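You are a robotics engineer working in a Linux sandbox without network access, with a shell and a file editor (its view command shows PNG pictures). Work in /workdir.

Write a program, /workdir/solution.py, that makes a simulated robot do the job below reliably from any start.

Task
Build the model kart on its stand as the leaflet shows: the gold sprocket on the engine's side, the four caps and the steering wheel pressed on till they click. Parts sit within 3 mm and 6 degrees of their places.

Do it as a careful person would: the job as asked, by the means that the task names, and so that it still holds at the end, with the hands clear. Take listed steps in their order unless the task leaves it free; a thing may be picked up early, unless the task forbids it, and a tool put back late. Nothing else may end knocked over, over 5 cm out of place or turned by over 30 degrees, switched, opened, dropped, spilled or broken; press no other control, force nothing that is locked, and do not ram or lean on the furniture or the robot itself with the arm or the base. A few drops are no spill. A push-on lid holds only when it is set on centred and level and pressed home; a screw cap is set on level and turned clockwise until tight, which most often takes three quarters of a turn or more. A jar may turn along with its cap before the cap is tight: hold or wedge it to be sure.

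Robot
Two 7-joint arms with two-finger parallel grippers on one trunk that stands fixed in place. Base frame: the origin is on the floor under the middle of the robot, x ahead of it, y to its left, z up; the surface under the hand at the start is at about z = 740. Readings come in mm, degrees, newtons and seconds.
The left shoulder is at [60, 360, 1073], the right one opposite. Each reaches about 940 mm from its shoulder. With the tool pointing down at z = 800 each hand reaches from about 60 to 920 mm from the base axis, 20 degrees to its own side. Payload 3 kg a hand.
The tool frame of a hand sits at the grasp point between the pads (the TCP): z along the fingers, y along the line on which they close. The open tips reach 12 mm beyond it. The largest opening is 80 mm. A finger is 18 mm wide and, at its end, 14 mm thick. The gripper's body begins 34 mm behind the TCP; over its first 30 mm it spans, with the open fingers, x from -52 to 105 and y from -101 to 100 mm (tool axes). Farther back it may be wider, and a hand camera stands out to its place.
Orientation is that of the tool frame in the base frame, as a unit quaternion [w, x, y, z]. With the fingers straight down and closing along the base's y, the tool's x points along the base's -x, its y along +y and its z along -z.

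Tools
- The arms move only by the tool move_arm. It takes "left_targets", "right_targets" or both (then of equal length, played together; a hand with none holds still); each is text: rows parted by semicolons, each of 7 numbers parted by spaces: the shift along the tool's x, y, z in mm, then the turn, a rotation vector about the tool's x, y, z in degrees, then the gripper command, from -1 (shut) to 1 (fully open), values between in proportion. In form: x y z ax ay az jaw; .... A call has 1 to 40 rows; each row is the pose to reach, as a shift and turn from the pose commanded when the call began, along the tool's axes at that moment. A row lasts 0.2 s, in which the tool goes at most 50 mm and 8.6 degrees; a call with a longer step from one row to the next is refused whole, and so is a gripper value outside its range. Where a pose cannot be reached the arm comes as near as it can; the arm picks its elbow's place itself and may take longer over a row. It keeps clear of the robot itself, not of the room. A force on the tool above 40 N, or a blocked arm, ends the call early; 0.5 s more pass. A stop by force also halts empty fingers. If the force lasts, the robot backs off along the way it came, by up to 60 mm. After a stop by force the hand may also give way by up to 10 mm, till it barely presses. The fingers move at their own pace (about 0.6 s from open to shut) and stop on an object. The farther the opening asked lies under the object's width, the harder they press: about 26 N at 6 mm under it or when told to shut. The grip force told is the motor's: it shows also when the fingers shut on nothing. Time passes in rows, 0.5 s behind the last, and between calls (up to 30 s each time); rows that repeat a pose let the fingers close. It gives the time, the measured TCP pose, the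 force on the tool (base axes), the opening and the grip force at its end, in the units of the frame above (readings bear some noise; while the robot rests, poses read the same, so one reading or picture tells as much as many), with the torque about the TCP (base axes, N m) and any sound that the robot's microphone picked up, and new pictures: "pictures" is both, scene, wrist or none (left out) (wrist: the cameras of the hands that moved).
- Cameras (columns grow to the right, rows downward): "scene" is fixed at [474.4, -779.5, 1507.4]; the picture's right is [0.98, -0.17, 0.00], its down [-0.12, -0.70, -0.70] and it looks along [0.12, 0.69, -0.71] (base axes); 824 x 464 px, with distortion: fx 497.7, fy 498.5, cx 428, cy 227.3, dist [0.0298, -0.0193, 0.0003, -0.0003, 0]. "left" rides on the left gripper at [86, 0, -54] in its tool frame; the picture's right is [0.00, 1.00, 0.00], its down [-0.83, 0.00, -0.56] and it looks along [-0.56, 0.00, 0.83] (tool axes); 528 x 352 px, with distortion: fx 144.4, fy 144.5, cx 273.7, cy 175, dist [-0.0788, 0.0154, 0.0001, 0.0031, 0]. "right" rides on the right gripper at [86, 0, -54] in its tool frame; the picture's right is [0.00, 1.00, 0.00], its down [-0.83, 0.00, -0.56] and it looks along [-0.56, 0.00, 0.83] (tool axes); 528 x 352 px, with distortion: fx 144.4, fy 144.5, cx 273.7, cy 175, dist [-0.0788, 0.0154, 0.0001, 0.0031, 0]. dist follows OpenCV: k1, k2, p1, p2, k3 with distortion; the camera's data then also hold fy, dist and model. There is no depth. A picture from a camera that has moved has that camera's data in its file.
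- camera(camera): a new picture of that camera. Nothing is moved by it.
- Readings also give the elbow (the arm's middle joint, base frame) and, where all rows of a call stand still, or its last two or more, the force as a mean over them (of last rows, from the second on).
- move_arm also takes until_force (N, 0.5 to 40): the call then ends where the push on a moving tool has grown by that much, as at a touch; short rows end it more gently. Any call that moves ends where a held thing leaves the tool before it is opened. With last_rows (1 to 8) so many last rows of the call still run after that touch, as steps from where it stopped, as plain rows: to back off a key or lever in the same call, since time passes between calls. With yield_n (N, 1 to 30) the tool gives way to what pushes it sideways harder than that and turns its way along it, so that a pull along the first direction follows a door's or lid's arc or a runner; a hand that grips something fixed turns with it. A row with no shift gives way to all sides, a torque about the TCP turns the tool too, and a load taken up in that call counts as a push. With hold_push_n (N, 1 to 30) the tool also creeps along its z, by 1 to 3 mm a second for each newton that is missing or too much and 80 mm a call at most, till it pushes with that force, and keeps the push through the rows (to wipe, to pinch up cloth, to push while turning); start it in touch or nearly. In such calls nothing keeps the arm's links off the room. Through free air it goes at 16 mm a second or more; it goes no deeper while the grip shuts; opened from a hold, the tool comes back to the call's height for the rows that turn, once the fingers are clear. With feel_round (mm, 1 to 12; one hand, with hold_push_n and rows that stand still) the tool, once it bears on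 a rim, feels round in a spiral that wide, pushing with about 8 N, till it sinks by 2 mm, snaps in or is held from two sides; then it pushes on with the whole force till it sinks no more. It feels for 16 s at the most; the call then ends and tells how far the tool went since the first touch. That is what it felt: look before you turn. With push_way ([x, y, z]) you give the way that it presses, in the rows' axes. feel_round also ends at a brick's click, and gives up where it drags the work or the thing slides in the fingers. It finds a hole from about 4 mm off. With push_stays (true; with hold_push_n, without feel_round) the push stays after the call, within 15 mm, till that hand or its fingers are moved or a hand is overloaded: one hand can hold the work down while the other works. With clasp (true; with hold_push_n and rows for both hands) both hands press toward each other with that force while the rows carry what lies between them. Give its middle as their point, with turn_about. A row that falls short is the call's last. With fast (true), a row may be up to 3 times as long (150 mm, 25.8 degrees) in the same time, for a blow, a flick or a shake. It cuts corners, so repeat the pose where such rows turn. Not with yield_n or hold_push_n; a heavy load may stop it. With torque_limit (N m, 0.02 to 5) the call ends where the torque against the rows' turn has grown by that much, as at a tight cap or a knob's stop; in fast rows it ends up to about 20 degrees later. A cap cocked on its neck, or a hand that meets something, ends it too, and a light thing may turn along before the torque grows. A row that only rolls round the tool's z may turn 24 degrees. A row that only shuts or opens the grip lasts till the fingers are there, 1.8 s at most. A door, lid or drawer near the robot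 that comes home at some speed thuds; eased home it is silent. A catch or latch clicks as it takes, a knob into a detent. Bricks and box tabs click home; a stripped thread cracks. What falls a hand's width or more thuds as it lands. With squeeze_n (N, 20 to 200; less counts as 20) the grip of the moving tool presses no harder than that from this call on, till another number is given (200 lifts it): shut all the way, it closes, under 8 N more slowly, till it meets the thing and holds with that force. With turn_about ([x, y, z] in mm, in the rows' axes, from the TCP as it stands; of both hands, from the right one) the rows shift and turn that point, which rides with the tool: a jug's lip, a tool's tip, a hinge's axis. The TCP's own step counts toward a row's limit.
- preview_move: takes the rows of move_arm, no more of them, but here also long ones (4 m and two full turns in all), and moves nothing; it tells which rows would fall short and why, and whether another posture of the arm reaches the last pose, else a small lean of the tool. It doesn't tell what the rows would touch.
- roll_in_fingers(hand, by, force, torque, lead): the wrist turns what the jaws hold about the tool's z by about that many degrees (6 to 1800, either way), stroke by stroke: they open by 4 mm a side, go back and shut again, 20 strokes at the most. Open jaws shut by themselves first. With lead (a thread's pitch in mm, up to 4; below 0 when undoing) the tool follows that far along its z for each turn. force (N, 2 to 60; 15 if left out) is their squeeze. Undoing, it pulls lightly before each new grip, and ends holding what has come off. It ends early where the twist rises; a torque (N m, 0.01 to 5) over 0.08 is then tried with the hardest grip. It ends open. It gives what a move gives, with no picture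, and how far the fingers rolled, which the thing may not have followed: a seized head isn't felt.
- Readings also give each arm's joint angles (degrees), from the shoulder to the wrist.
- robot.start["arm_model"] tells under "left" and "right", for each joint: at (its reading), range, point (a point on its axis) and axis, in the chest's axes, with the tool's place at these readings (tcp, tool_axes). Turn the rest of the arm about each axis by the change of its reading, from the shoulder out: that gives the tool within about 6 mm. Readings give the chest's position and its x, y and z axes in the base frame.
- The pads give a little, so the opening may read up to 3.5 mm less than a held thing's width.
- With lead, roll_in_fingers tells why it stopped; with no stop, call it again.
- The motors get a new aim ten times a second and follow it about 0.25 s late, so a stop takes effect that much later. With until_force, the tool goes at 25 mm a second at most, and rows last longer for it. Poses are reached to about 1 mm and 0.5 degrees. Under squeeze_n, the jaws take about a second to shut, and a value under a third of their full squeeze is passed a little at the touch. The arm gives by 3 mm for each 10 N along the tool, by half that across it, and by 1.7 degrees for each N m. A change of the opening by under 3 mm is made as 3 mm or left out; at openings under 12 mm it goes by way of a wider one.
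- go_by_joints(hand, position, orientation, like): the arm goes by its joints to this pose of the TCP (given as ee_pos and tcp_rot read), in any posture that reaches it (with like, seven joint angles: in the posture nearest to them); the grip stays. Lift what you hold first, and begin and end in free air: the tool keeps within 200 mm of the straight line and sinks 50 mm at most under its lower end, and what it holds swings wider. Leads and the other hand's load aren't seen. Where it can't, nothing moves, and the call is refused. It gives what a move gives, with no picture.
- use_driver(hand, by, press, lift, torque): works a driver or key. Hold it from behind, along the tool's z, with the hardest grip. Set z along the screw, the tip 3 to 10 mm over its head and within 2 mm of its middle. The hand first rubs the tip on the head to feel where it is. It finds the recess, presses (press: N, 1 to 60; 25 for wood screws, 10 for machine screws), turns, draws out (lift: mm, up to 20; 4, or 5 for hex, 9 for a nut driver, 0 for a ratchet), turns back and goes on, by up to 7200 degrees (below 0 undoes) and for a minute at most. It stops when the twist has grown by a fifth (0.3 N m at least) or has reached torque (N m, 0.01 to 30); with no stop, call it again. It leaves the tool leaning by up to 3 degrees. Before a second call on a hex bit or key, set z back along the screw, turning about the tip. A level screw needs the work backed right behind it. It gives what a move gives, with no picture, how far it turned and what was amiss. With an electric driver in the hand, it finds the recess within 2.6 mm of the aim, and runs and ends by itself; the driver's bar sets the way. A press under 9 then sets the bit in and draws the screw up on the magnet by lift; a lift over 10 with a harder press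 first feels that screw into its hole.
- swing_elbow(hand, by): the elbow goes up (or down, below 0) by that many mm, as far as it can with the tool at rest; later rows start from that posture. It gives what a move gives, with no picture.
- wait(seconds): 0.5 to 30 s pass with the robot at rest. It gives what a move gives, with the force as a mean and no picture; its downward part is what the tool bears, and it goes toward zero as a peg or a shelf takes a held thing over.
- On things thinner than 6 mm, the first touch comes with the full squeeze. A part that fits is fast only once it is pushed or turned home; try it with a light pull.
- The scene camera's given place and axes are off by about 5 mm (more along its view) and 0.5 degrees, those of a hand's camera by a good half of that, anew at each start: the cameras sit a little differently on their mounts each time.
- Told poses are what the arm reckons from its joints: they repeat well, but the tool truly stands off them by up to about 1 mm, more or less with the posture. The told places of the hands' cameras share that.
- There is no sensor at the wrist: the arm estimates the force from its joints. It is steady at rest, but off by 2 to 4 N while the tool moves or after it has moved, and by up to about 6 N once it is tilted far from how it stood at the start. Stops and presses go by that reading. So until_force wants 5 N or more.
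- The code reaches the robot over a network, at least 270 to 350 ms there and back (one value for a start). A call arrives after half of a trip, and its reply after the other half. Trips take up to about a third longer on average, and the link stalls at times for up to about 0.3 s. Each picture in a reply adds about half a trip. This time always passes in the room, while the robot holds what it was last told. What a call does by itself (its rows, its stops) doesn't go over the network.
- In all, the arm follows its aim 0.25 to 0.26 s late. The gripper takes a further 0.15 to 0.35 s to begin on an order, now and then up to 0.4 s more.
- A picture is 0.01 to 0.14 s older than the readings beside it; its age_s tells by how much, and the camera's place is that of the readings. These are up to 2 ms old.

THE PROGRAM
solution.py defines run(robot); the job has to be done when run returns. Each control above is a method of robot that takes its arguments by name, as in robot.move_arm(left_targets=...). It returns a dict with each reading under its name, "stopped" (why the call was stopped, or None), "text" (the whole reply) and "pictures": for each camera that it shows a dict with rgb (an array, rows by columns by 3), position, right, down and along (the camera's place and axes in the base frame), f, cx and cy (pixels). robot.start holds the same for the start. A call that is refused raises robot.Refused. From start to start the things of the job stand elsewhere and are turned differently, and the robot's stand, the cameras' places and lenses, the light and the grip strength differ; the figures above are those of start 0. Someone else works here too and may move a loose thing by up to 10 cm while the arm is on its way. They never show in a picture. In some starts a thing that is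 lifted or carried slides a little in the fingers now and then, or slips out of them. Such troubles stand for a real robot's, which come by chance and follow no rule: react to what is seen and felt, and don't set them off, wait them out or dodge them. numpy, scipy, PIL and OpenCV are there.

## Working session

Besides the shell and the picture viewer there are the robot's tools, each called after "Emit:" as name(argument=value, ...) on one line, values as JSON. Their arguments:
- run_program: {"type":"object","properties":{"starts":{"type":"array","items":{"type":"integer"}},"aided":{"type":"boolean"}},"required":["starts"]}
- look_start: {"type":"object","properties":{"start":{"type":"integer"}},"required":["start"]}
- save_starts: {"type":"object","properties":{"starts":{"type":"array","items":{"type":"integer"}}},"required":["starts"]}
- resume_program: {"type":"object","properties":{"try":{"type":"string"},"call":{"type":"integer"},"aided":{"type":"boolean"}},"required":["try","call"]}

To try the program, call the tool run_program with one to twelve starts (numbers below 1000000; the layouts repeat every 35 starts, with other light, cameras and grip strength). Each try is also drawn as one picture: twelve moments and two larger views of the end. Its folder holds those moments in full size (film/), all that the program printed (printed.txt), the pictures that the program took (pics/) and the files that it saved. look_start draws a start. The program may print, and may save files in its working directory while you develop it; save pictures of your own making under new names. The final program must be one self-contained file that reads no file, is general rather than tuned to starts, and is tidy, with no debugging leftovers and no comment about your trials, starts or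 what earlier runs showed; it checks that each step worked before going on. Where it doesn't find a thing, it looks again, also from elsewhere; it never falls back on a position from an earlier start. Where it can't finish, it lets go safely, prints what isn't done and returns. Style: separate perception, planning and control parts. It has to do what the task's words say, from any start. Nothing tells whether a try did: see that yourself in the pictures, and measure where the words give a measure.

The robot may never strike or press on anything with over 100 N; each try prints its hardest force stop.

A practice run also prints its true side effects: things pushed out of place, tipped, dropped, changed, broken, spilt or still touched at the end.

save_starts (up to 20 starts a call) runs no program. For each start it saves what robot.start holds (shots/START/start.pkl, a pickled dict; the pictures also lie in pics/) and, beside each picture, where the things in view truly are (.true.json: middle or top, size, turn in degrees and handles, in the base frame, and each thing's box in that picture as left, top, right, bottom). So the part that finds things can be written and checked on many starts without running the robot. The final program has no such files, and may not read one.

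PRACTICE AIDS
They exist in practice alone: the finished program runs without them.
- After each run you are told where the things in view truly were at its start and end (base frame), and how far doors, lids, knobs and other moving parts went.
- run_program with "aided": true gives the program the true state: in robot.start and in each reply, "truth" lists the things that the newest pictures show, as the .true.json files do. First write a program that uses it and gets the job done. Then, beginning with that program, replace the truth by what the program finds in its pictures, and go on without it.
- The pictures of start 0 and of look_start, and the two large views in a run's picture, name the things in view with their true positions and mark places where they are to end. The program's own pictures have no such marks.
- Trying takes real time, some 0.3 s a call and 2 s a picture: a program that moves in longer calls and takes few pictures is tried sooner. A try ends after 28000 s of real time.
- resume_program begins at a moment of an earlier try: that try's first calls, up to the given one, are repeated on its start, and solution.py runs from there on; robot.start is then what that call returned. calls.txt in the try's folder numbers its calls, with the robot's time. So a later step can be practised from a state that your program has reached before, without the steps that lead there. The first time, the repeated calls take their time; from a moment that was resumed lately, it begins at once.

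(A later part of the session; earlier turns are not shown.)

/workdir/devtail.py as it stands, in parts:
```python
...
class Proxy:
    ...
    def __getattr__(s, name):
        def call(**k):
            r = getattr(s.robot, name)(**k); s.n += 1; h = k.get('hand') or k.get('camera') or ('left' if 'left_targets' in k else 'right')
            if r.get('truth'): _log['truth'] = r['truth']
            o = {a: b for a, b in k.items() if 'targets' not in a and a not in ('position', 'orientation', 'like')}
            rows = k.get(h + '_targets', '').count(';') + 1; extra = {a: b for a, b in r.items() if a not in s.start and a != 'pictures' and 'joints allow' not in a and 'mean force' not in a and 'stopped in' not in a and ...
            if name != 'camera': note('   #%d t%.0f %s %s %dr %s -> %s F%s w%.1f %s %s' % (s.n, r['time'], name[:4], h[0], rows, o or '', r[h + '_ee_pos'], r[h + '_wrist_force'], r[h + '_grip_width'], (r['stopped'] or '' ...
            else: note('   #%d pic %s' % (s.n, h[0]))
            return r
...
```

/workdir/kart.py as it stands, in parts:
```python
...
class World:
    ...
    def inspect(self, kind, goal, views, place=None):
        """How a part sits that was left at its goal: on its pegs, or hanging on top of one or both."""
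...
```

Emit:
run_program(starts=[35,37,38,42], aided=true)

```text
start 35: the program ran to its end; ended at 1385 s after 615 calls; force stops 0; side effects: none; picture: runs/019_start35/film.png
truly, at the start (base frame, mm): kart rear axle middle [743.0, 235.0, 770.0], turned -90.0 degrees; kart front wheel middle [829.0, -199.0, 768.0], turned 125.0 degrees; side pod middle [556.0, 118.0, 761.0], turned -90.0 degrees; kart front wheel middle [826.0, -88.0, 768.0], turned -103.0 degrees; side pod middle [556.0, -58.0, 761.0], turned -90.0 degrees; kart seat middle [848.0, 308.0, 779.0], turned -4.0 degrees; kart engine middle [732.0, 312.0, 772.0], turned -149.0 degrees; kart radiator middle [613.0, 359.0, 775.0], turned 28.0 degrees; kart silencer middle [659.0, 326.0, 766.0], turned 0.0 degrees; steering column middle [760.0, -245.0, 776.0], turned 88.0 degrees; kart fuel tank middle [811.0, -265.0, 766.0], turned -90.0 degrees; number panel middle [632.0, -301.0, 777.0], turned -146.0 degrees; nose cone middle [657.0, -405.0, 759.0], turned 27.0 degrees; kart rear bumper middle [745.0, 415.0, 764.0], turned -90.0 degrees; axle cap middle [521.0, 19.0, 753.0], turned 146.0 degrees; kingpin cap middle [724.0, -175.0, 756.0], turned 73.0 degrees
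truly, at the end (base frame, mm): kart rear axle middle [696.0, 115.0, 781.0], turned -90.0 degrees; kart front wheel middle [757.0, -46.0, 779.0], turned -90.0 degrees; side pod middle [622.0, 37.0, 779.0], turned 91.0 degrees; kart front wheel middle [634.0, -46.0, 779.0], turned 90.0 degrees; side pod middle [769.0, 38.0, 779.0], turned -90.0 degrees; kart seat middle [695.0, 71.0, 797.0], turned -91.0 degrees; kart engine middle [656.0, 70.0, 790.0], turned -90.0 degrees; kart radiator middle [736.0, 69.0, 793.0], turned 90.0 degrees; kart silencer middle [695.0, 144.0, 784.0], turned 90.0 degrees; steering column middle [695.0, 14.0, 794.0], turned -89.0 degrees; kart fuel tank middle [696.0, -19.0, 784.0], turned -90.0 degrees; number panel middle [696.0, -53.0, 795.0], turned -90.0 degrees; nose cone middle [696.0, -90.0, 779.0], turned -90.0 degrees; kart rear bumper middle [695.0, 168.0, 782.0], turned 90.0 degrees; axle cap middle [649.0, 115.0, 792.0], turned -90.0 degrees; kingpin cap middle [744.0, -45.0, 793.0], turned -150.0 degrees
The kart is built.

start 37: the program ran to its end; ended at 1010 s after 484 calls; force stops 1, the hardest at 40 N; side effects: none; picture: runs/019_start37/film.png
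truly, at the start (base frame, mm): kart rear axle middle [743.0, 235.0, 770.0], turned -90.0 degrees; kart front wheel middle [801.0, -143.0, 768.0], turned 14.0 degrees; side pod middle [516.0, 330.0, 753.0], turned -95.0 degrees; kart front wheel middle [743.0, -180.0, 768.0], turned 2.0 degrees; side pod middle [555.0, -58.0, 761.0], turned -90.0 degrees; kart seat middle [893.0, 304.0, 770.0], turned -168.0 degrees; kart engine middle [720.0, 323.0, 772.0], turned 12.0 degrees; kart radiator middle [812.0, 368.0, 775.0], turned -91.0 degrees; kart silencer middle [690.0, 479.0, 748.0], turned -104.0 degrees; steering column middle [700.0, -248.0, 776.0], turned -26.0 degrees; kart fuel tank middle [792.0, -285.0, 766.0], turned -137.0 degrees; number panel middle [820.0, -58.0, 777.0], turned 75.0 degrees; nose cone middle [683.0, -403.0, 758.0], turned 57.0 degrees; kart rear bumper middle [569.0, 458.0, 763.0], turned 7.0 degrees; axle cap middle [515.0, 166.0, 747.0], turned -132.0 degrees; kingpin cap middle [652.0, -307.0, 756.0], turned -147.0 degrees
truly, at the end (base frame, mm): kart rear axle middle [696.0, 114.0, 781.0], turned -90.0 degrees; kart front wheel middle [633.0, -46.0, 779.0], turned 89.0 degrees; side pod middle [622.0, 36.0, 779.0], turned 90.0 degrees; kart front wheel middle [756.0, -47.0, 779.0], turned -90.0 degrees; side pod middle [769.0, 36.0, 779.0], turned -90.0 degrees; kart seat middle [695.0, 70.0, 797.0], turned -92.0 degrees; kart engine middle [655.0, 69.0, 790.0], turned -90.0 degrees; kart radiator middle [736.0, 67.0, 793.0], turned -90.0 degrees; kart silencer middle [695.0, 143.0, 784.0], turned 90.0 degrees; steering column middle [695.0, 13.0, 794.0], turned -90.0 degrees; kart fuel tank middle [695.0, -20.0, 784.0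], turned -91.0 degrees; number panel middle [695.0, -53.0, 795.0], turned -90.0 degrees; nose cone middle [695.0, -91.0, 779.0], turned -90.0 degrees; kart rear bumper middle [695.0, 167.0, 782.0], turned -90.0 degrees; axle cap middle [649.0, 114.0, 792.0], turned -90.0 degrees; kingpin cap middle [743.0, -47.0, 793.0], turned 16.0 degrees
The kart is built.

start 38: the program ran to its end; ended at 1215 s after 625 calls; force stops 2, the hardest at 40 N; side effects: none; picture: runs/019_start38/film.png
truly, at the start (base frame, mm): kart rear axle middle [643.0, 185.0, 770.0], turned -90.0 degrees; kart front wheel middle [691.0, -338.0, 768.0], turned -10.0 degrees; side pod middle [456.0, 68.0, 761.0], turned -90.0 degrees; kart front wheel middle [716.0, -140.0, 768.0], turned 170.0 degrees; side pod middle [455.0, -108.0, 761.0], turned -90.0 degrees; kart seat middle [727.0, 119.0, 779.0], turned 168.0 degrees; kart engine middle [604.0, 316.0, 772.0], turned -12.0 degrees; kart radiator middle [460.0, 298.0, 775.0], turned -56.0 degrees; kart silencer middle [527.0, 415.0, 756.0], turned -86.0 degrees; steering column middle [628.0, -327.0, 776.0], turned 100.0 degrees; kart fuel tank middle [737.0, -303.0, 766.0], turned -91.0 degrees; number panel middle [661.0, -200.0, 777.0], turned 139.0 degrees; nose cone middle [521.0, -433.0, 761.0], turned 165.0 degrees; kart rear bumper middle [645.0, 365.0, 764.0], turned -90.0 degrees; axle cap middle [517.0, 257.0, 756.0], turned -119.0 degrees; kingpin cap middle [611.0, -220.0, 756.0], turned 150.0 degrees
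truly, at the end (base frame, mm): kart rear axle middle [594.0, 64.0, 781.0], turned -90.0 degrees; kart front wheel middle [657.0, -97.0, 779.0], turned -89.0 degrees; side pod middle [521.0, -14.0, 779.0], turned 90.0 degrees; kart front wheel middle [533.0, -97.0, 779.0], turned 90.0 degrees; side pod middle [668.0, -14.0, 779.0], turned -90.0 degrees; kart seat middle [595.0, 19.0, 797.0], turned -92.0 degrees; kart engine middle [555.0, 18.0, 790.0], turned -90.0 degrees; kart radiator middle [636.0, 17.0, 793.0], turned -91.0 degrees; kart silencer middle [595.0, 93.0, 784.0], turned -89.0 degrees; steering column middle [595.0, -37.0, 794.0], turned -91.0 degrees; kart fuel tank middle [595.0, -69.0, 784.0], turned -90.0 degrees; number panel middle [595.0, -104.0, 795.0], turned -90.0 degrees; nose cone middle [595.0, -142.0, 779.0], turned -90.0 degrees; kart rear bumper middle [595.0, 117.0, 782.0], turned -90.0 degrees; axle cap middle [641.0, 64.0, 792.0], turned -90.0 degrees; kingpin cap middle [547.0, -97.0, 793.0], turned 105.0 degrees
The kart is built.

start 42: the program ran to its end; ended at 1194 s after 607 calls; force stops 0; side effects: none; picture: runs/019_start42/film.png
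truly, at the start (base frame, mm): kart rear axle middle [693.0, 185.0, 770.0], turned -90.0 degrees; kart front wheel middle [775.0, -265.0, 768.0], turned -145.0 degrees; side pod middle [464.0, 215.0, 753.0], turned -82.0 degrees; kart front wheel middle [689.0, -250.0, 768.0], turned -158.0 degrees; side pod middle [505.0, -108.0, 761.0], turned -90.0 degrees; kart seat middle [838.0, 288.0, 769.0], turned 25.0 degrees; kart engine middle [662.0, 325.0, 772.0], turned -160.0 degrees; kart radiator middle [770.0, 397.0, 775.0], turned 175.0 degrees; kart silencer middle [666.0, 417.0, 756.0], turned 126.0 degrees; steering column middle [691.0, -348.0, 776.0], turned -161.0 degrees; kart fuel tank middle [615.0, -341.0, 766.0], turned 121.0 degrees; number panel middle [608.0, -284.0, 777.0], turned -23.0 degrees; nose cone middle [628.0, -464.0, 757.0], turned 14.0 degrees; kart rear bumper middle [595.0, 352.0, 764.0], turned -2.0 degrees; axle cap middle [483.0, 394.0, 756.0], turned -18.0 degrees; kingpin cap middle [733.0, -139.0, 756.0], turned -121.0 degrees
truly, at the end (base frame, mm): kart rear axle middle [645.0, 65.0, 781.0], turned -90.0 degrees; kart front wheel middle [583.0, -96.0, 779.0], turned 90.0 degrees; side pod middle [572.0, -13.0, 779.0], turned 90.0 degrees; kart front wheel middle [706.0, -96.0, 779.0], turned -90.0 degrees; side pod middle [718.0, -13.0, 779.0], turned -90.0 degrees; kart seat middle [645.0, 20.0, 797.0], turned -91.0 degrees; kart engine middle [604.0, 19.0, 790.0], turned -90.0 degrees; kart radiator middle [686.0, 18.0, 793.0], turned 90.0 degrees; kart silencer middle [645.0, 94.0, 784.0], turned 90.0 degrees; steering column middle [645.0, -36.0, 794.0], turned -91.0 degrees; kart fuel tank middle [645.0, -69.0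, 784.0], turned -90.0 degrees; number panel middle [644.0, -102.0, 795.0], turned -90.0 degrees; nose cone middle [644.0, -141.0, 779.0], turned -90.0 degrees; kart rear bumper middle [644.0, 118.0, 782.0], turned 90.0 degrees; axle cap middle [691.0, 65.0, 792.0], turned -91.0 degrees; kingpin cap middle [597.0, -96.0, 793.0], turned -92.0 degrees
The kart is built.
```

```bash
cd /workdir && cat > ev.sh <<'EOF'
#!/bin/bash
# ./ev.sh RUNPREFIX : events of interest
for d in runs/$1*; do
  echo "== $d snaps $(grep -c "snap'" $d/log.txt) plans $(grep -c '^plan' $d/log.txt) $(grep '^END' $d/log.txt)"
  grep -E "^(SLIP|pick failed|go failed|replanning|hand over|Traceback|survey|plan .* None$)|inspect.* False|plan [a-z ]* \('[a-z]*', False|40 N|thud|blocked" $d/log.txt | cut -c1-${2:-190}
done
EOF
chmod +x ev.sh; ./ev.sh 019; grep -h "^mounts" runs/019*/log.txt
```

```text
== runs/019_start35 snaps 5 plans 24 END real 1122 cpu 117
survey [695.2 34.4 767.1 | 0.2 0.3 -90.0] [('engine', np.float64(0.95), 0), ('silencer', np.float64(0.98), 0), ('kingpin cap', np.float64(1.39), 13), ('axle cap', np.float64(1.35), 150)] mis
replanning 3.654236667272176 2.2946825306525427
SLIP
SLIP
plan side pod ('left', False, False, np.float64(3.8), np.float64(26.502476792273228), np.float64(40.50247679227323), np.float64(40.50247679227323), '[556.4 146.2 774.6 | -127.4 -127.2 -0.0]'
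inspect side pod [-0.7 -1.3 3.5 | 0.5 0.6 0.8] 1.3 False at 622.9 36.6 782.2 yaw 91 tilt 0 TRUE e pod [-0.9  0.4 -3.2] yaw 91.0 tilt 0
inspect side pod [-0.1 -1.3 3.5 | 0.2 0.5 0.0] 1.31 False at 622.9 37.3 782.1 yaw 90 tilt 0 TRUE e pod [-0.9 -0.3 -3.1] yaw 90.0 tilt 0
== runs/019_start37 snaps 5 plans 20 END real 764 cpu 88
survey [696.5 34.1 767.4 | -0.1 0.1 -90.0] [('silencer', np.float64(1.04), 83)] missing []
plan axle cap ('left', False, False, np.float64(3.4), np.float64(12.001247279942618), np.float64(20.001247279942618), np.float64(26.001247279942618), '[504.7 153.7 755.9 | 164.5 73.1 -0.0]',
   #267 t525 move l 3r {'hold_push_n': 8, 'push_way': [-0.009900742505674073, 0.001414391786524867, 0.9999499861461625], 'feel_round': 4} -> [655.1, 65.0, 813.8] F[0.1, 1.2, 1.5] w22.3 row 3
go failed right (19.85927983164724, 4.5868596474030445) [163.8 -91.3 -92.2  76.  -91.3  88.2 -34.8]
== runs/019_start38 snaps 5 plans 21 END real 906 cpu 109
survey [594.8 -15.4 766.6 | 0.1 0.0 -90.1] [('engine', np.float64(1.0), 0), ('front wheel', np.float64(1.27), 73), ('silencer', np.float64(0.99), 0)] missing ['rear bumper']
   #111 t204 move l 12r {'hold_push_n': 30, 'push_way': [-0.14370908712434707, -0.0052660706726299425, 0.9896059654112628]} -> [560.0, 64.9, 798.3] F[-0.1, 0.5, 3.2] w29.6 row 4 (left hand):
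   #291 t563 move l 3r {'hold_push_n': 8, 'push_way': [-0.012754231990598355, -0.018367214262495938, 0.9997499562423425], 'feel_round': 4} -> [553.6, 13.5, 813.2] F[-0.3, -0.5, 0.5] w22.5 ro
inspect fuel tank [0.1 0.0 -0.3 | 0.2 1.7 -0.4] 0.21 False at 595.6 -68.4 782.3 yaw 90 tilt 2 TRUE  tank [-0.6 -1.6  1.7] yaw -91.0 tilt 0
== runs/019_start42 snaps 5 plans 21 END real 845 cpu 107
survey [644.7 -16.4 768.3 | 0.3 0.2 -90.1] [('silencer', np.float64(0.91), 0), ('axle cap', np.float64(1.46), 35)] missing ['rear bumper']
plan axle cap ('left', False, False, np.float64(3.0), np.float64(12.001104745795601), np.float64(26.0011047457956), np.float64(26.0011047457956), '[473.7 362.3 765.5 | -0.6 175.1 -0.1]', '[6
inspect fuel tank [0.1 -0.2 -0.2 | 0.3 -0.0 0.8] 0.18 False at 644.4 -68.8 784.1 yaw 90 tilt 0 TRUE  tank [ 0.6 -1.2 -0.1] yaw -90.0 tilt 0
mounts [86.2 -0.1 -54.4 | -26.8 -26.8 87.1] [86.2 0.1 -54.9 | -26.8 -26.8 87.0] [0.55 0.23 0.01] [-0.39 -0.85  0.02]
mounts [86.2 -0.1 -54.3 | -26.8 -26.8 87.1] [86.3 0.0 -54.9 | -26.8 -26.8 87.1] [ 0.63 -0.05  0.1 ] [-0.79 -0.43 -0.01]
mounts [86.2 -0.1 -54.4 | -26.8 -26.8 87.0] [86.2 0.0 -54.8 | -26.8 -26.8 87.0] [-0.52  0.21  0.04] [0.71 0.32 0.  ]
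mounts [86.2 -0.0 -54.3 | -26.8 -26.8 87.1] [86.2 0.1 -54.9 | -26.8 -26.8 87.1] [ 0.11 -0.73  0.08] [-0.83  0.73  0.04]
```

View /workdir/runs/019_start38/film.png

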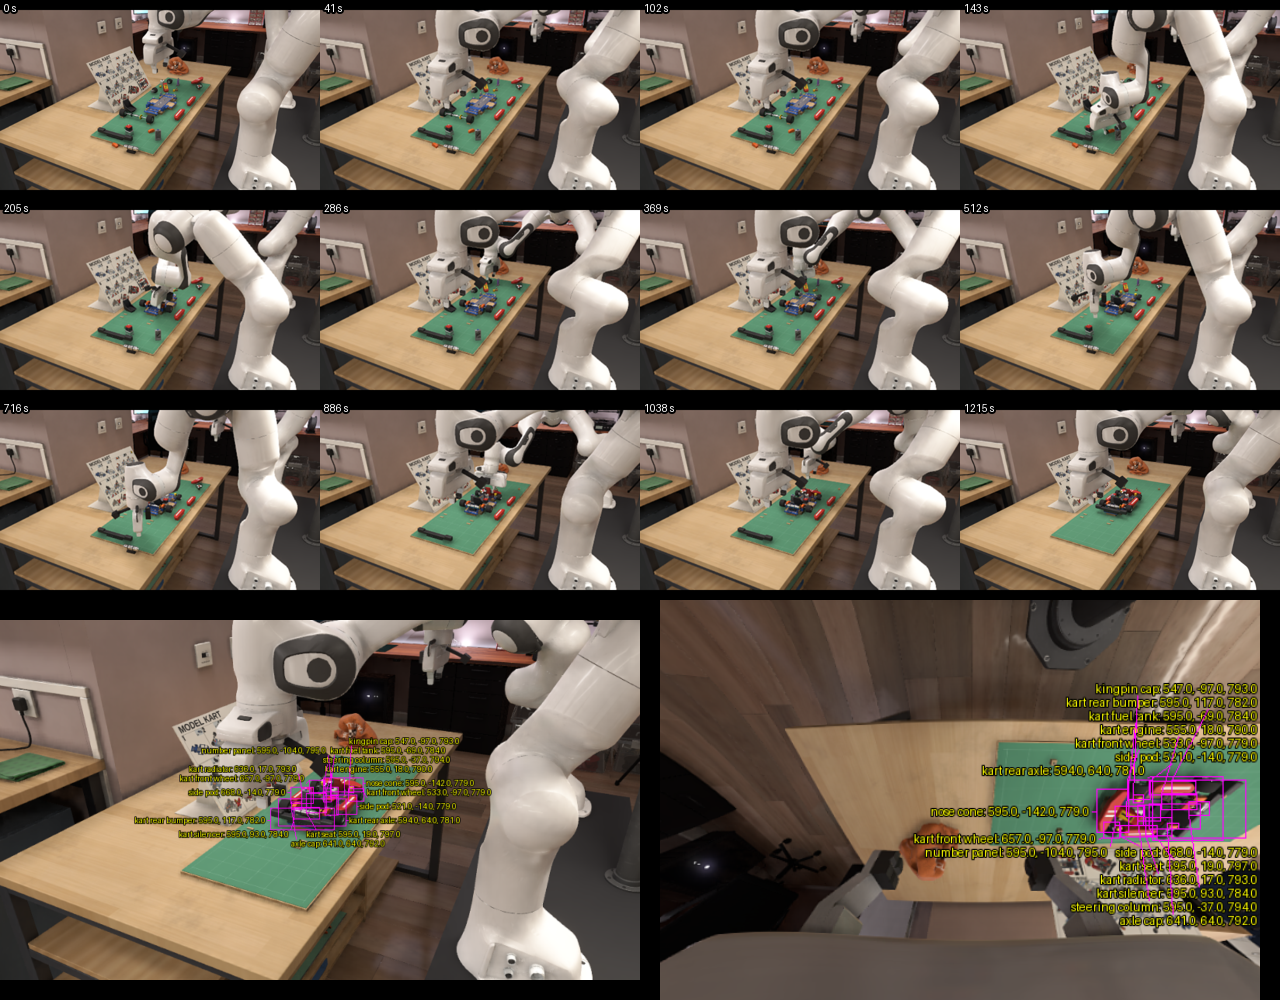

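```bash
cd /workdir && cp solution.py v/sol019.py && sed -i "s/o = {a: b for a, b in k.items() if 'targets' not in a and a not in ('position', 'orientation', 'like')}/o = {a: b for a, b in k.items() if 'targets' not in a and a not in ('position', 'orientation', 'like', 'push_way')}/" devtail.py && echo "import numpy as _np; _np.set_printoptions(legacy='1.25')" >> devtail.py; cat lg.sh; c() { sed -e "s/, 'push_way': \[[^]]*\]//; s/np.float64//g" | grep -v settle | cut -c1-210; }; awk '/#100 /,/#122 /' runs/019_start38/log.txt | c; echo; awk '/#283 /,/#297 /' runs/019_start38/log.txt | c
```

```text
#!/bin/bash
# lg.sh RUNDIR [from-pattern] : log without plain calls
sed -n "/${2:-^survey}/,\$p" runs/$1/log.txt | sed -E 's/np.float64\(([-0-9]*\.[0-9]{1,2})[0-9]*\)/\1/g; s/"(left|right) joints allow[^]]*\],? ?//; s/.(left|right)_mean force.: \[[^]]*\],? ?//g; s/\{\}//; s/(\.[0-9]{2})[0-9]+/\1/g'
   #100 t183 move l 1r  -> [615.9, 419.0, 756.9] F[-0.4, 0.0, 0.4] w29.4  
grip 29.4 30.000761928102293
   #101 t184 move l 5r {'until_force': 14.0} -> [615.3, 419.0, 771.3] F[-1.0, -0.3, -0.5] w29.4  
   #102 t186 move l 2r  -> [616.3, 419.4, 796.3] F[-0.2, -0.5, -0.4] w29.4  
   #103 pic l
      scores [1.34 0.21 0.37 1.34 1.31 0.31]
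in hand [0.0 0.0 -0.3 | 0.1 -0.8 -0.1] 1.34 at 613.2 410.5 785.1 yaw 165 tilt 1
   #104 t190 move l 12r  -> [558.4, 65.5, 827.0] F[-1.3, 0.0, 0.3] w29.4  
   #105 t191 move l 5r {'until_force': 10.5} -> [559.1, 65.1, 813.1] F[-0.3, -0.5, 0.8] w29.4  
   #106 pic l
      scores [1.15 0.16 1.1  0.3  0.53 1.15]
in hand [0.3 0.1 -0.3 | 0.0 0.3 -0.2] 1.15 at 549.7 65.2 802.0 yaw 90 tilt 1
chassis [0.5 0.6 0.1 | -0.0 -0.0 0.0] 0.68 3929
aim [0.1 -0.3 11.6 | -0.4 -0.2 -0.0]
   #107 t193 move l 2r {'until_force': 7.0} -> [559.1, 65.3, 810.5] F[-0.3, -0.7, 0.8] w29.4  
   #108 t196 move l 15r {'until_force': 7.0} -> [559.0, 65.1, 802.9] F[-0.2, -0.1, 1.5] w29.4 row 13 (left hand): TOUCH; the commanded pose now lies on the row's li 
down [-0.1 -0.1  1.5]
   #109 t200 move l 12r {'hold_push_n': 20} -> [559.4, 64.5, 800.8] F[-4.3, 3.6, 19.3] w29.4  
   #110 t203 move l 12r {'hold_push_n': 25} -> [559.6, 64.6, 800.2] F[-4.1, 2.7, 24.6] w29.4  
   #111 t204 move l 12r {'hold_push_n': 30} -> [560.0, 64.9, 798.3] F[-0.1, 0.5, 3.2] w29.6 row 4 (left hand): the force on the tool passed its limit at 40 N (the 
   #112 t206 move l 5r {'hold_push_n': 4} -> [559.9, 64.6, 798.3] F[0.0, 0.3, 3.7] w29.6  
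   #113 t208 move l 1r  -> [559.8, 64.7, 797.3] F[0.1, -0.5, 0.9] w40.5  
   #114 t209 move l 4r  -> [560.3, 64.7, 822.6] F[0.2, 0.5, -0.3] w40.5  
   #115 t211 move l 2r  -> [559.8, 65.0, 842.4] F[-0.7, 0.7, -1.3] w40.5  
   #116 t212 move l 1r  -> [559.8, 64.8, 842.4] F[-0.8, 0.6, -1.2] w0.0  
   #117 t215 move l 8r {'until_force': 7.0} -> [548.4, 64.9, 821.2] F[-0.5, 0.1, 1.1] w0.0  
   #118 t218 move l 18r {'until_force': 7.0} -> [548.7, 64.4, 812.2] F[-0.6, 0.3, 1.4] w0.0 row 13 (left hand): TOUCH; the commanded pose now lies on the row's li 
   #119 t221 move l 12r {'hold_push_n': 20} -> [547.9, 64.3, 810.7] F[-6.7, 4.5, 20.5] w0.0  
   #120 t225 move l 12r {'hold_push_n': 25} -> [547.9, 64.3, 810.6] F[-7.7, 5.6, 25.4] w0.0  
   #121 t228 move l 12r {'hold_push_n': 30} -> [548.0, 64.1, 810.6] F[-8.4, 6.5, 30.2] w0.0  
   #122 t230 move l 5r {'hold_push_n': 4} -> [548.8, 64.5, 812.0] F[-0.8, 0.5, 5.0] w0.0  

   #283 pic l
      scores [0.89 0.41 0.55 0.54 0.69 0.5 ]
in hand [-0.1 -0.1 -0.5 | -0.2 -0.1 -0.1] 0.89 at 603.2 316.6 813.7 yaw -12 tilt 0 TRUE ngine [ 0.8 -0.6 -1.7] yaw -12.0 tilt 0
   #284 t532 move l 16r  -> [555.2, 15.1, 869.3] F[-1.6, -0.7, 0.0] w22.5  
   #285 t536 move l 14r {'until_force': 10.5} -> [555.0, 14.7, 818.3] F[-0.1, -0.1, 0.2] w22.5  
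   #286 pic l
      scores [1.   0.61 0.61 0.52 0.81 0.57]
in hand [0.1 -0.0 0.1 | 0.2 -0.2 -0.3] 1.0 at 554.5 19.7 802.7 yaw -90 tilt 0 TRUE ngine [ 0.5 -1.7 -1.7] yaw -90.0 tilt 0
chassis [0.2 -0.2 0.0 | -0.0 -0.0 -0.1] 0.57 2026
aim [0.0 -0.2 11.5 | -0.2 -0.3 0.4]
   #287 t538 move l 2r {'until_force': 7.0} -> [555.1, 14.4, 816.6] F[-0.7, 0.1, 0.5] w22.5  
   #288 t539 move l 15r {'until_force': 7.0} -> [555.3, 13.9, 814.8] F[-0.7, -0.2, 1.2] w22.5 row 5 (left hand): TOUCH; the commanded pose now lies on the row's lin 
down [0.2 0.3 8. ]
   #289 t557 move l 3r {'hold_push_n': 8, 'feel_round': 4} -> [554.2, 13.5, 812.6] F[-1.5, 1.7, 7.7] w22.5  {'the left tool went since the first touch': [-1.6, -0.3, -1.7]}
   #290 t559 move l 11r {'until_force': 7.0} -> [554.1, 13.1, 812.7] F[-0.2, -0.1, 1.0] w22.5 row 5 (left hand): TOUCH; the commanded pose now lies on the row's lin 
down [ 0.8 -0.5  6. ]
   #291 t563 move l 3r {'hold_push_n': 8, 'feel_round': 4} -> [553.6, 13.5, 813.2] F[-0.3, -0.5, 0.5] w22.5 row 3 (left hand): the force on the tool passed its limit at 40 N (the {'the left tool went since the 
   #292 t565 move l 12r {'until_force': 7.0} -> [553.9, 13.3, 813.1] F[-0.2, -0.4, 0.3] w22.5 row 4 (left hand): TOUCH; the commanded pose now lies on the row's lin 
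down [ 0.9 -0.5  6.3]
   #293 t566 move l 3r {'until_force': 10.5} -> [555.6, 14.6, 817.7] F[-0.3, -0.2, -1.2] w22.5  
   #294 pic l
      scores [0.94 0.53 0.63 0.51 0.78 0.57]
in hand [-0.1 0.0 -0.0 | -0.1 0.6 0.0] 0.94 at 555.0 20.0 801.9 yaw -90 tilt 1 TRUE ngine [-0.  -1.  -1.9] yaw -91.0 tilt 1
chassis [-0.0 0.4 -0.2 | -0.0 -0.1 -0.2] 0.55 2038
aim [-0.4 -0.4 11.0 | 0.0 0.9 0.0]
   #295 t568 move l 2r {'until_force': 7.0} -> [555.6, 14.8, 816.2] F[-0.3, 0.2, -0.5] w22.5  
   #296 t570 move l 15r {'until_force': 7.0} -> [556.0, 15.0, 814.4] F[-0.4, 0.2, 0.3] w22.5 row 7 (left hand): TOUCH; the commanded pose now lies on the row's lin 
down [-0.1  0.4  7.8]
   #297 t588 move l 3r {'hold_push_n': 8, 'feel_round': 4} -> [552.3, 9.9, 810.6] F[2.5, 1.8, 6.6] w22.5  {'the left tool went since the first touch': [-3.1, -4.1, -3.1]}
```

```bash
cd /workdir && grep -h "^inspect" runs/019*/log.txt | sed -e 's/ at .*TRUE/ TRUE/; s/ at .*//; s/^inspect //' | sort -s -k1,2 | awk '{print}' | cut -c1-110 | awk 'NR%1==0' | grep -vE "cap|steering wheel" | awk '{k=$1$2; n[k]++; if (n[k]<=8) print}' | sed -e 's/yaw.*//' | head -120
```

```text
engine [-0.1 0.3 0.6 | -0.9 -2.0 0.3] 0.78 True TRUE ngine [ 0.3 -1.3 -2.9] 
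engine [-0.3 -0.3 0.6 | 1.1 0.4 1.3] 0.82 True TRUE ngine [-0.8 -0.4 -2.2] 
engine [-0.3 -0.1 0.5 | 0.4 1.1 0.0] 0.76 True TRUE ngine [-0.1 -0.3 -3.6] 
engine [-0.4 0.7 0.8 | -0.4 -1.7 0.4] 0.76 True TRUE ngine [ 0.2 -1.4 -3. ] 
engine [-0.4 0.3 1.1 | -0.6 -1.6 0.3] 0.8 True TRUE ngine [ 0.4 -0.5 -3.2] 
engine [-0.4 0.1 0.8 | -0.2 0.1 -0.0] 0.93 True TRUE ngine [-0.6 -2.3 -2.1] 
engine [-0.6 0.2 1.8 | 1.0 0.9 0.3] 1.0 True TRUE ngine [ 0.5 -0.6 -3.1] 
engine [-0.7 -0.4 2.3 | -0.5 0.3 -0.0] 1.0 True TRUE ngine [-1.6 -1.9 -5.4] 
engine [-1.0 -0.2 2.7 | 0.6 0.6 0.7] 0.97 True TRUE ngine [-0.  -2.7 -3.6] 
engine [0.4 -0.5 0.7 | 0.1 -2.6 -0.2] 0.79 True TRUE ngine [-0.2 -0.4 -2.5] 
front wheel [-0.6 -0.1 0.4 | -3.9 -1.7 -0.4] 1.25 True TRUE wheel [ 0.4 -0.7  0.4] 
front wheel [0.0 -0.8 -0.3 | -0.2 0.2 0.1] 1.1 True TRUE wheel [ 0.2  0.2 -0.1] 
front wheel [0.2 -0.3 1.3 | -2.3 1.8 -0.1] 0.97 True TRUE wheel [0.5 0.3 0.1] 
front wheel [0.1 -1.0 1.2 | 0.7 0.2 0.7] 0.92 True TRUE wheel [-0.4 -0.3 -0.1] 
front wheel [0.4 -0.4 1.2 | -1.7 1.5 0.0] 0.97 True TRUE wheel [0.5 0.3 0.2] 
front wheel [0.1 -0.8 0.3 | -0.8 1.5 0.3] 0.93 True TRUE wheel [-0.2 -0.5  1.2] 
front wheel [0.2 -0.4 1.1 | -2.2 2.2 -0.2] 0.97 True TRUE wheel [0.5 0.2 0.1] 
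front wheel [0.1 -0.8 0.1 | -0.7 1.9 0.1] 0.94 True TRUE wheel [-0.1 -0.7  1.2] 
fuel tank [0.2 0.3 -1.1 | -0.9 -0.4 0.2] 1.07 True TRUE  tank [1.4 0.9 0.6] 
fuel tank [-0.2 0.4 0.4 | -0.2 0.3 0.7] 0.88 True TRUE  tank [ 0.6 -0.4  0.3] 
fuel tank [-0.1 0.4 0.6 | -0.0 0.2 0.8] 0.87 True TRUE  tank [ 0.6 -0.3  0.2] 
fuel tank [-0.1 0.3 0.5 | -0.2 -0.1 0.9] 0.88 True TRUE  tank [ 0.6 -0.4  0.2] 
fuel tank [0.1 -0.0 -0.8 | 0.1 1.4 -1.3] 0.41 True TRUE  tank [ 0.7 -0.4  0.9] 
fuel tank [0.2 0.3 0.2 | 0.1 0.2 0.8] 0.93 True TRUE  tank [-0.4 -0.2  1.3] 
fuel tank [0.1 0.0 -0.3 | 0.2 1.7 -0.4] 0.21 False TRUE  tank [-0.6 -1.6  1.7] 
fuel tank [0.3 -0.0 -0.7 | -0.0 0.6 0.2] 1.11 True TRUE  tank [0.2 0.5 2. ] 
nose cone [0.0 0.1 0.6 | -0.4 0.2 0.3] 1.41 True TRUE  cone [ 0.9  0.1 -1.2] 
nose cone [-1.4 0.1 0.7 | -0.2 3.2 0.2] 1.18 True TRUE  cone [ 1.  -0.2  0.1] 
nose cone [-1.3 -0.1 0.7 | -0.2 2.8 0.2] 1.19 True TRUE  cone [ 0.9 -0.2  0.2] 
nose cone [-1.4 0.2 0.4 | -0.2 2.8 0.1] 1.19 True TRUE  cone [ 0.8 -0.4  0.1] 
nose cone [-0.3 -0.1 0.3 | 0.1 -0.1 0.1] 1.42 True TRUE  cone [ 1.2  0.4 -1.1] 
nose cone [0.8 -0.1 1.7 | -0.1 -0.7 0.2] 1.31 True TRUE  cone [ 0.4  0.9 -0.5] 
nose cone [-0.1 -0.0 0.4 | -0.1 -0.9 -0.2] 1.46 True TRUE  cone [-0.3 -1.4  0. ] 
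nose cone [-0.0 -0.2 0.7 | 0.3 0.7 -0.2] 1.42 True TRUE  cone [-0.3 -2.   0.4] 
number panel [-0.1 0.0 1.0 | -0.1 -2.6 -0.4] 0.68 True TRUE panel [-0.  -0.2 -0.4] 
number panel [0.5 0.1 1.3 | -0.4 0.3 0.3] 0.83 True TRUE panel [ 0.9  0.1 -0.3] 
number panel [0.3 -0.0 1.4 | -0.6 0.3 0.4] 0.87 True TRUE panel [ 0.7 -0.1 -0.2] 
number panel [0.2 0.1 1.1 | -0.7 0.5 0.4] 0.84 True TRUE panel [ 0.6 -0.2 -0.2] 
number panel [-0.4 0.2 -0.0 | 0.1 0.5 -0.1] 1.0 True TRUE panel [ 0.1  0.7 -0.1] 
number panel [0.7 0.2 1.7 | 0.3 -0.5 -0.0] 0.94 True TRUE panel [-0.   0.8  0.2] 
number panel [0.1 0.4 0.4 | -0.3 0.6 0.3] 0.83 True TRUE panel [-1.1 -1.   1.1] 
number panel [-0.0 0.2 0.6 | 0.1 0.5 0.1] 0.94 True TRUE panel [-0.7 -1.9  1.1] 
radiator [-0.1 0.0 0.1 | 0.9 0.2 1.8] 0.79 True TRUE iator [-0.7 -0.4 -0.6] 
radiator [-0.2 -0.1 1.7 | -1.2 0.3 -0.3] 0.75 True TRUE iator [-1.2 -0.1 -2.4] 
radiator [-0.3 0.3 1.2 | 0.3 -0.0 -1.6] 0.73 True TRUE iator [-0.1 -0.6 -2.4] 
radiator [-0.3 0.2 1.1 | -0.0 -0.1 -1.4] 0.74 True TRUE iator [-0.1  0.3 -2.3] 
radiator [-0.4 0.5 1.0 | 0.5 -0.2 -2.0] 0.73 True TRUE iator [-0.2 -0.6 -2.3] 
radiator [0.0 -0.4 1.4 | 0.0 0.1 -0.7] 0.89 True TRUE iator [ 0.  -1.8 -1.5] 
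radiator [0.1 -0.1 1.0 | -0.1 -0.3 -0.7] 0.65 True TRUE iator [-1.4 -1.3 -3.6] 
radiator [0.1 -0.0 1.4 | 0.0 -0.3 -0.5] 0.55 True TRUE iator [ 1.7  0.9 -2.1] 
radiator [0.4 -0.0 0.5 | 0.1 0.0 1.3] 0.61 True TRUE iator [ 0.1 -0.1 -0.7] 
radiator [0.4 0.2 1.3 | 0.5 -0.3 -0.5] 0.58 True TRUE iator [ 0.7 -0.1 -3.4] 
rear axle [-0.2 0.2 -0.2 | 0.1 -2.9 0.2] 0.8 True TRUE  axle [-0.6  0.5  1.3] 
rear axle [0.1 -0.1 -0.5 | -0.1 0.9 -0.0] 0.86 True TRUE  axle [ 1.1 -0.2  0.8] 
rear axle [0.1 -0.2 -0.8 | -0.1 0.6 -0.1] 0.87 True TRUE  axle [ 1.2 -0.2  1. ] 
rear axle [-0.0 -0.1 -0.5 | -0.3 -0.4 -0.1] 0.86 True TRUE  axle [ 1.1 -0.3  1. ] 
rear axle [0.5 0.1 0.0 | 0.0 0.0 0.0] 0.82 True TRUE  axle [-1.6 -1.2 -0.8] 
rear axle [-0.6 0.4 0.6 | 0.3 -1.9 0.4] 0.98 True TRUE  axle [-0.5 -1.   0.1] 
rear axle [0.6 -0.5 -0.1 | 0.0 -1.6 -0.1] 0.86 True TRUE  axle [-0.2 -1.   1.6] 
rear axle [0.3 -0.7 0.0 | 0.2 0.0 0.1] 1.07 True TRUE  axle [-0.6 -1.6  1.3] 
rear bumper [0.4 -0.1 0.7 | -0.5 -0.7 0.1] 1.34 True TRUE umper [-0.1  0.5  0.5] 
rear bumper [-0.8 0.3 0.0 | -0.5 0.8 0.6] 1.25 True TRUE umper [-0.4 -0.8  0.3] 
rear bumper [-0.5 0.3 0.1 | -0.4 0.3 0.5] 1.23 True TRUE umper [-0.4 -0.7  0.1] 
rear bumper [-0.5 0.4 0.5 | -0.5 0.5 0.4] 1.25 True TRUE umper [-0.5 -0.7  0.1] 
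rear bumper [-0.3 -0.6 0.6 | -0.4 0.1 0.0] 1.4 True TRUE umper [-1.7 -0.8 -1.2] 
rear bumper [-0.1 -0.7 1.1 | 0.2 -1.2 0.5] 1.25 True TRUE umper [-0.7 -0.8 -0.5] 
rear bumper [0.1 0.4 1.0 | 0.9 0.3 -0.0] 1.4 True TRUE umper [ 0.2 -0.5  0.7] 
rear bumper [0.0 -0.3 0.8 | 0.1 0.4 0.1] 1.39 True TRUE umper [ 0.  -1.8  0.6] 
seat [-0.1 -0.7 0.9 | -0.6 -1.4 -0.8] 0.98 True TRUE  seat [0.4 0.7 0. ] 
seat [-0.1 -0.8 0.7 | -1.0 -0.8 -1.1] 0.96 True TRUE  seat [0.2 0.9 0.3] 
seat [-0.2 0.1 0.4 | -0.1 0.2 0.3] 1.0 True TRUE  seat [-1.7  0.3 -0.7] 
seat [-0.3 -0.7 0.9 | -0.4 -0.4 -1.4] 0.98 True TRUE  seat [ 0.4  1.  -0.1] 
seat [-0.5 0.1 1.3 | 0.5 0.0 -1.8] 1.11 True TRUE  seat [-0.5 -1.7  0.4] 
seat [-0.8 0.4 1.8 | 0.4 -1.5 -0.7] 1.0 True TRUE  seat [-1.1 -0.2 -0.3] 
seat [0.0 -0.7 0.4 | -0.1 -0.2 -0.2] 1.12 True TRUE  seat [0.6 1.4 1.2] 
seat [0.2 0.0 0.2 | -0.4 0.2 0.1] 1.04 True TRUE  seat [0.6 0.4 1.4] 
seat [0.2 -0.7 -0.3 | -1.5 -0.4 -1.2] 0.93 True TRUE  seat [0.5 0.3 0.2] 
seat [0.3 0.2 0.4 | -0.3 -0.7 -0.4] 1.13 True TRUE  seat [-0.3  0.7  1.5] 
side pod [-0.3 0.0 0.3 | -1.0 -0.2 -0.2] 1.35 True TRUE e pod [-0.   0.4  0.3] 
side pod [0.4 -0.3 0.5 | -2.0 0.1 0.0] 1.33 True TRUE e pod [-0.9  0.8  0.1] 
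side pod [-0.1 0.0 0.9 | 0.1 -0.3 0.0] 1.24 True TRUE e pod [ 0.6  0.6 -1. ] 
side pod [-0.7 -1.3 3.5 | 0.5 0.6 0.8] 1.3 False TRUE e pod [-0.9  0.4 -3.2] 
side pod [-0.0 -0.6 1.6 | -0.5 -0.0 0.1] 1.48 True TRUE e pod [-0.1  0.3 -2.2] 
side pod [-0.2 -0.2 0.8 | -0.4 -0.2 -0.1] 1.24 True TRUE e pod [ 0.6  0.5 -0.8] 
side pod [-0.1 -1.3 3.5 | 0.2 0.5 0.0] 1.31 False TRUE e pod [-0.9 -0.3 -3.1] 
side pod [0.5 -0.7 1.1 | -0.8 -0.4 0.4] 1.46 True TRUE e pod [ 0.  -0.  -1.7] 
silencer [-0.0 0.2 -0.5 | 0.1 -2.0 0.9] 0.78 True TRUE encer [-1.5 -1.   0.7] 
silencer [-0.0 0.0 0.9 | 0.8 -0.2 0.4] 0.8 True TRUE encer [ 1.1 -1.4  0.4] 
silencer [-0.1 -0.2 0.6 | -0.3 -0.8 -0.5] 0.81 True TRUE encer [-0.4 -0.3 -0. ] 
silencer [-0.1 0.1 0.6 | -0.0 -1.1 0.9] 1.02 True TRUE encer [-1.1 -1.7 -1.4] 
silencer [-0.1 -0.1 -1.3 | 0.9 1.1 2.7] 0.74 True TRUE encer [ 1.1 -0.2  0.1] 
silencer [0.0 -0.1 0.2 | -1.3 0.3 1.2] 0.78 True TRUE encer [0.1 1.2 0.5] 
silencer [0.3 -0.3 0.8 | 0.5 1.8 -0.6] 0.75 True TRUE encer [ 0.4  0.6 -0.9] 
silencer [0.4 -0.3 0.8 | -0.1 1.3 -0.2] 0.76 True TRUE encer [ 0.3  0.5 -0.7] 
silencer [0.5 -0.1 0.4 | 1.4 1.0 -1.3] 0.75 True TRUE encer [ 0.5  0.5 -0.6] 
silencer [0.5 -0.0 0.6 | -0.6 -0.0 1.3] 0.88 True TRUE encer [-0.4 -1.3  0.4] 
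steering column [-0.0 0.3 1.1 | -0.1 0.1 0.6] 0.98 True TRUE olumn [ 0.2  1.2 -1.9] 
steering column [0.1 -0.0 1.2 | 0.7 0.2 -0.5] 0.9 True TRUE olumn [ 0.4  0.  -0.7] 
steering column [0.1 0.1 1.4 | 0.5 0.6 -0.5] 0.94 True TRUE olumn [ 0.1  0.2 -0.9] 
steering column [0.0 0.2 1.3 | 0.1 0.2 -0.2] 1.0 True TRUE olumn [-0.1 -0.2 -0.9] 
steering column [0.0 0.0 0.7 | 0.5 0.5 -0.9] 0.99 True TRUE olumn [-0.   0.2 -1. ] 
steering column [0.5 0.0 1.8 | 1.4 0.1 -0.4] 0.86 True TRUE olumn [ 0.2  0.1 -0.7] 
steering column [-0.0 -0.2 1.2 | -0.6 0.9 -0.2] 1.12 True TRUE olumn [-0.9 -0.9  0.1] 
steering column [0.3 0.0 1.0 | 0.1 -0.3 -0.4] 1.1 True TRUE olumn [-0.4 -1.7  0.3] 
```

```bash
cd /workdir && cat > c.sh <<'EOF'
#!/bin/bash
sed -E -e "s/, 'push_way': \[[^]]*\]//; s/np.float64//g; s/(\.[0-9]{2})[0-9]+/\1/g; s/; the commanded pose now[a-z' ]*//; s/\((left|right) hand\): //" | grep -vE "settle|scores" | cut -c1-${1:-170}
EOF
chmod +x c.sh; for s in 35 37 38 42; do echo == $s; awk '/^===== engine/,/^===== fuel/' runs/019_start$s/log.txt | grep -E "^(down|aim|plan|grip)|feel" | ./c.sh 230; done; awk '/#122 /,/===== front/' runs/019_start38/log.txt | ./c.sh | head -8;  grep "snap'" runs/019_start38/log.txt | ./c.sh 250
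```

```text
== 35
plan engine ('left', True, False, (0.9), (22.20), (36.20), (33.20), '[728.7 310.7 790.6 | 173.6 47.7 0.0]', '[9.9 0.0 40.6 | -0.0 -180.0 -0.0]')
grip 22.2 22.20
aim [0.6 1.2 11.5 | 0.0 -0.8 0.3]
down [-0.   0.   8.5]
   #296 t650 move l 3r {'hold_push_n': 8, 'feel_round': 4} -> [655.0, 61.7, 812.5] F[-3.2, 5.3, 6.8] w22.2  {'the left tool went since the first touch': [-0.2, -2.6, -2.7]}
down [2.9 1.7 5.4]
   #298 t669 move l 3r {'hold_push_n': 8, 'feel_round': 4} -> [653.5, 63.1, 812.2] F[-5.0, 5.3, 8.5] w22.2  {'the left tool went since the first touch': [-1.4, 1.5, 0.0]}
down [2.  0.9 5.2]
aim [-0.9 0.4 11.5 | -0.0 3.2 -0.4]
down [0.1 0.1 7.5]
   #304 t693 move l 3r {'hold_push_n': 8, 'feel_round': 4} -> [652.2, 61.8, 813.0] F[10.2, 3.6, 5.4] w22.2  {'the left tool went since the first touch': [-3.8, -2.0, -1.8]}
down [ 2.  -1.7  5.8]
   #306 t702 move l 3r {'hold_push_n': 8, 'feel_round': 4} -> [655.1, 63.0, 813.1] F[-2.6, 1.5, 2.3] w22.2 row 3 it sank and bears again, or is held from two sides; {'the left tool went since the first touch': [2.6, 1.0, 0.5]}
down [1.  0.9 5.8]
aim [-2.8 0.0 11.7 | 0.0 3.3 0.0]
aim [0.1 0.3 11.2 | -0.2 -0.1 -0.1]
down [0.4 0.3 7.1]
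   #314 t729 move l 3r {'hold_push_n': 8, 'feel_round': 4} -> [652.6, 62.0, 812.8] F[5.5, 0.9, 6.2] w22.2  {'the left tool went since the first touch': [-3.3, -2.7, -1.9]}
down [ 2.9 -1.9  5. ]
   #316 t748 move l 3r {'hold_push_n': 8, 'feel_round': 4} -> [651.4, 59.9, 810.7] F[8.0, 2.6, 10.4] w22.2  {'the left tool went since the first touch': [-1.3, -2.0, -1.9]}
down [ 4.4 -2.   3.1]
== 37
plan engine ('left', True, False, (0.9), (22.20), (36.20), (33.20), '[725.7 324.5 791.8 | 20.6 -178.8 0.0]', '[9.9 0.0 40.6 | 0.0 -180.0 -0.0]')
grip 22.3 22.20
aim [-0.2 -0.4 10.2 | -0.2 0.9 -0.3]
down [0.4 0.2 6.3]
   #267 t525 move l 3r {'hold_push_n': 8, 'feel_round': 4} -> [655.1, 65.0, 813.8] F[0.1, 1.2, 1.5] w22.3 row 3 the force on the tool passed its limit at 40 N (the {'the left tool went since the first touch': [-1.9, 1.6, -1.0]}
down [-1.6  0.3  5.3]
aim [1.3 -0.3 9.7 | -0.1 0.6 -0.0]
down [0.  0.7 6.2]
   #273 t550 move l 3r {'hold_push_n': 8, 'feel_round': 4} -> [654.6, 64.0, 813.2] F[-1.3, 2.1, 8.1] w22.3  {'the left tool went since the first touch': [-2.7, -0.6, -1.4]}
down [ 0.2 -0.4  5. ]
aim [1.5 -1.5 10.2 | -1.3 -0.5 -0.2]
down [0.3 0.3 6.1]
   #279 t575 move l 3r {'hold_push_n': 8, 'feel_round': 4} -> [655.2, 59.2, 811.6] F[2.3, 7.4, 3.6] w22.3  {'the left tool went since the first touch': [-1.2, -4.6, -2.7]}
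down [ 4.7 -0.1  3.4]
   #281 t594 move l 3r {'hold_push_n': 8, 'feel_round': 4} -> [653.9, 58.5, 810.8] F[-2.7, 5.5, 11.1] w22.3  {'the left tool went since the first touch': [-1.3, -0.7, -0.4]}
down [5.4 0.1 2.9]
== 38
plan engine ('left', True, False, (0.9), (22.20), (36.20), (33.20), '[608.1 315.5 790.3 | -18.5 -179.0 -0.0]', '[9.9 -0.0 40.5 | 0.0 -180.0 -0.0]')
grip 22.5 22.20
aim [0.0 -0.2 11.5 | -0.2 -0.3 0.4]
down [0.2 0.3 8. ]
   #289 t557 move l 3r {'hold_push_n': 8, 'feel_round': 4} -> [554.2, 13.5, 812.6] F[-1.5, 1.7, 7.7] w22.5  {'the left tool went since the first touch': [-1.6, -0.3, -1.7]}
down [ 0.8 -0.5  6. ]
   #291 t563 move l 3r {'hold_push_n': 8, 'feel_round': 4} -> [553.6, 13.5, 813.2] F[-0.3, -0.5, 0.5] w22.5 row 3 the force on the tool passed its limit at 40 N (the {'the left tool went since the first touch': [-0.3, 1.3, 0.3]}
down [ 0.9 -0.5  6.3]
aim [-0.4 -0.4 11.0 | 0.0 0.9 0.0]
down [-0.1  0.4  7.8]
   #297 t588 move l 3r {'hold_push_n': 8, 'feel_round': 4} -> [552.3, 9.9, 810.6] F[2.5, 1.8, 6.6] w22.5  {'the left tool went since the first touch': [-3.1, -4.1, -3.1]}
down [ 4.3 -2.   4.3]
   #299 t607 move l 3r {'hold_push_n': 8, 'feel_round': 4} -> [552.0, 2.5, 809.4] F[9.5, 5.2, 4.7] w22.5  {'the left tool went since the first touch': [-0.4, -7.4, -1.2]}
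down [11.4 -2.   3.1]
== 42
plan engine ('left', True, False, (0.9), (22.20), (36.20), (33.20), '[658.8 322.6 791.1 | -177.2 -31.6 -0.0]', '[9.9 0.0 40.6 | -0.0 -180.0 -0.0]')
grip 22.4 22.20
aim [0.3 -0.3 12.3 | -0.2 -0.5 0.3]
down [0.3 0.4 7.2]
   #275 t552 move l 3r {'hold_push_n': 8, 'feel_round': 4} -> [603.1, 11.4, 812.2] F[1.9, 4.1, 6.6] w22.4  {'the left tool went since the first touch': [-2.4, -2.0, -2.4]}
down [ 1.8 -0.2  4.7]
   #277 t572 move l 3r {'hold_push_n': 8, 'feel_round': 4} -> [601.2, 8.9, 810.3] F[3.3, 1.6, 4.3] w22.4  {'the left tool went since the first touch': [-1.9, -2.5, -1.6]}
down [ 3.7 -1.2  3.2]
   #122 t230 move l 5r {'hold_push_n': 4} -> [548.8, 64.5, 812.0] F[-0.8, 0.5, 5.0] w0.0  
   #123 t231 move l 4r  -> [547.6, 65.5, 836.7] F[0.0, -0.2, 0.9] w0.0  
   #124 pic l
inspect axle cap [-0.1 -0.0 1.9 | 1.2 -0.5 0.6] 1.36 True at 549.6 64.9 792.3 yaw 91 tilt 1
   #125 t234 move l 3r  -> [514.8, 124.5, 862.2] F[-0.1, 0.2, 1.8] w79.6  
   #126 pic l
   #127 t236 move l 4r  -> [515.5, 5.5, 862.6] F[-0.8, 0.5, 0.1] w79.6  
   #128 pic l
   #88 t162 move l 12r {'hold_push_n': 20} -> [641.7, 65.3, 798.6] F[-7.0, 2.5, 20.4] w29.6  {'heard': 'snap'}
   #143 t268 move r 12r {'hold_push_n': 20} -> [548.4, 64.7, 799.9] F[-6.2, -4.8, 19.2] w29.6  {'heard': 'snap'}
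   #203 t384 move r 12r {'hold_push_n': 20} -> [644.1, -95.9, 800.0] F[-3.7, -2.4, 18.3] w14.3  {'heard': 'snap'}
   #224 t418 move r 12r {'hold_push_n': 20} -> [548.9, -96.0, 800.2] F[-3.1, -2.3, 20.1] w13.9  {'heard': 'snap'}
   #408 t819 move r 12r {'hold_push_n': 20} -> [596.4, -25.9, 833.4] F[-0.5, -1.1, 20.6] w42.2  {'heard': 'snap'}
```

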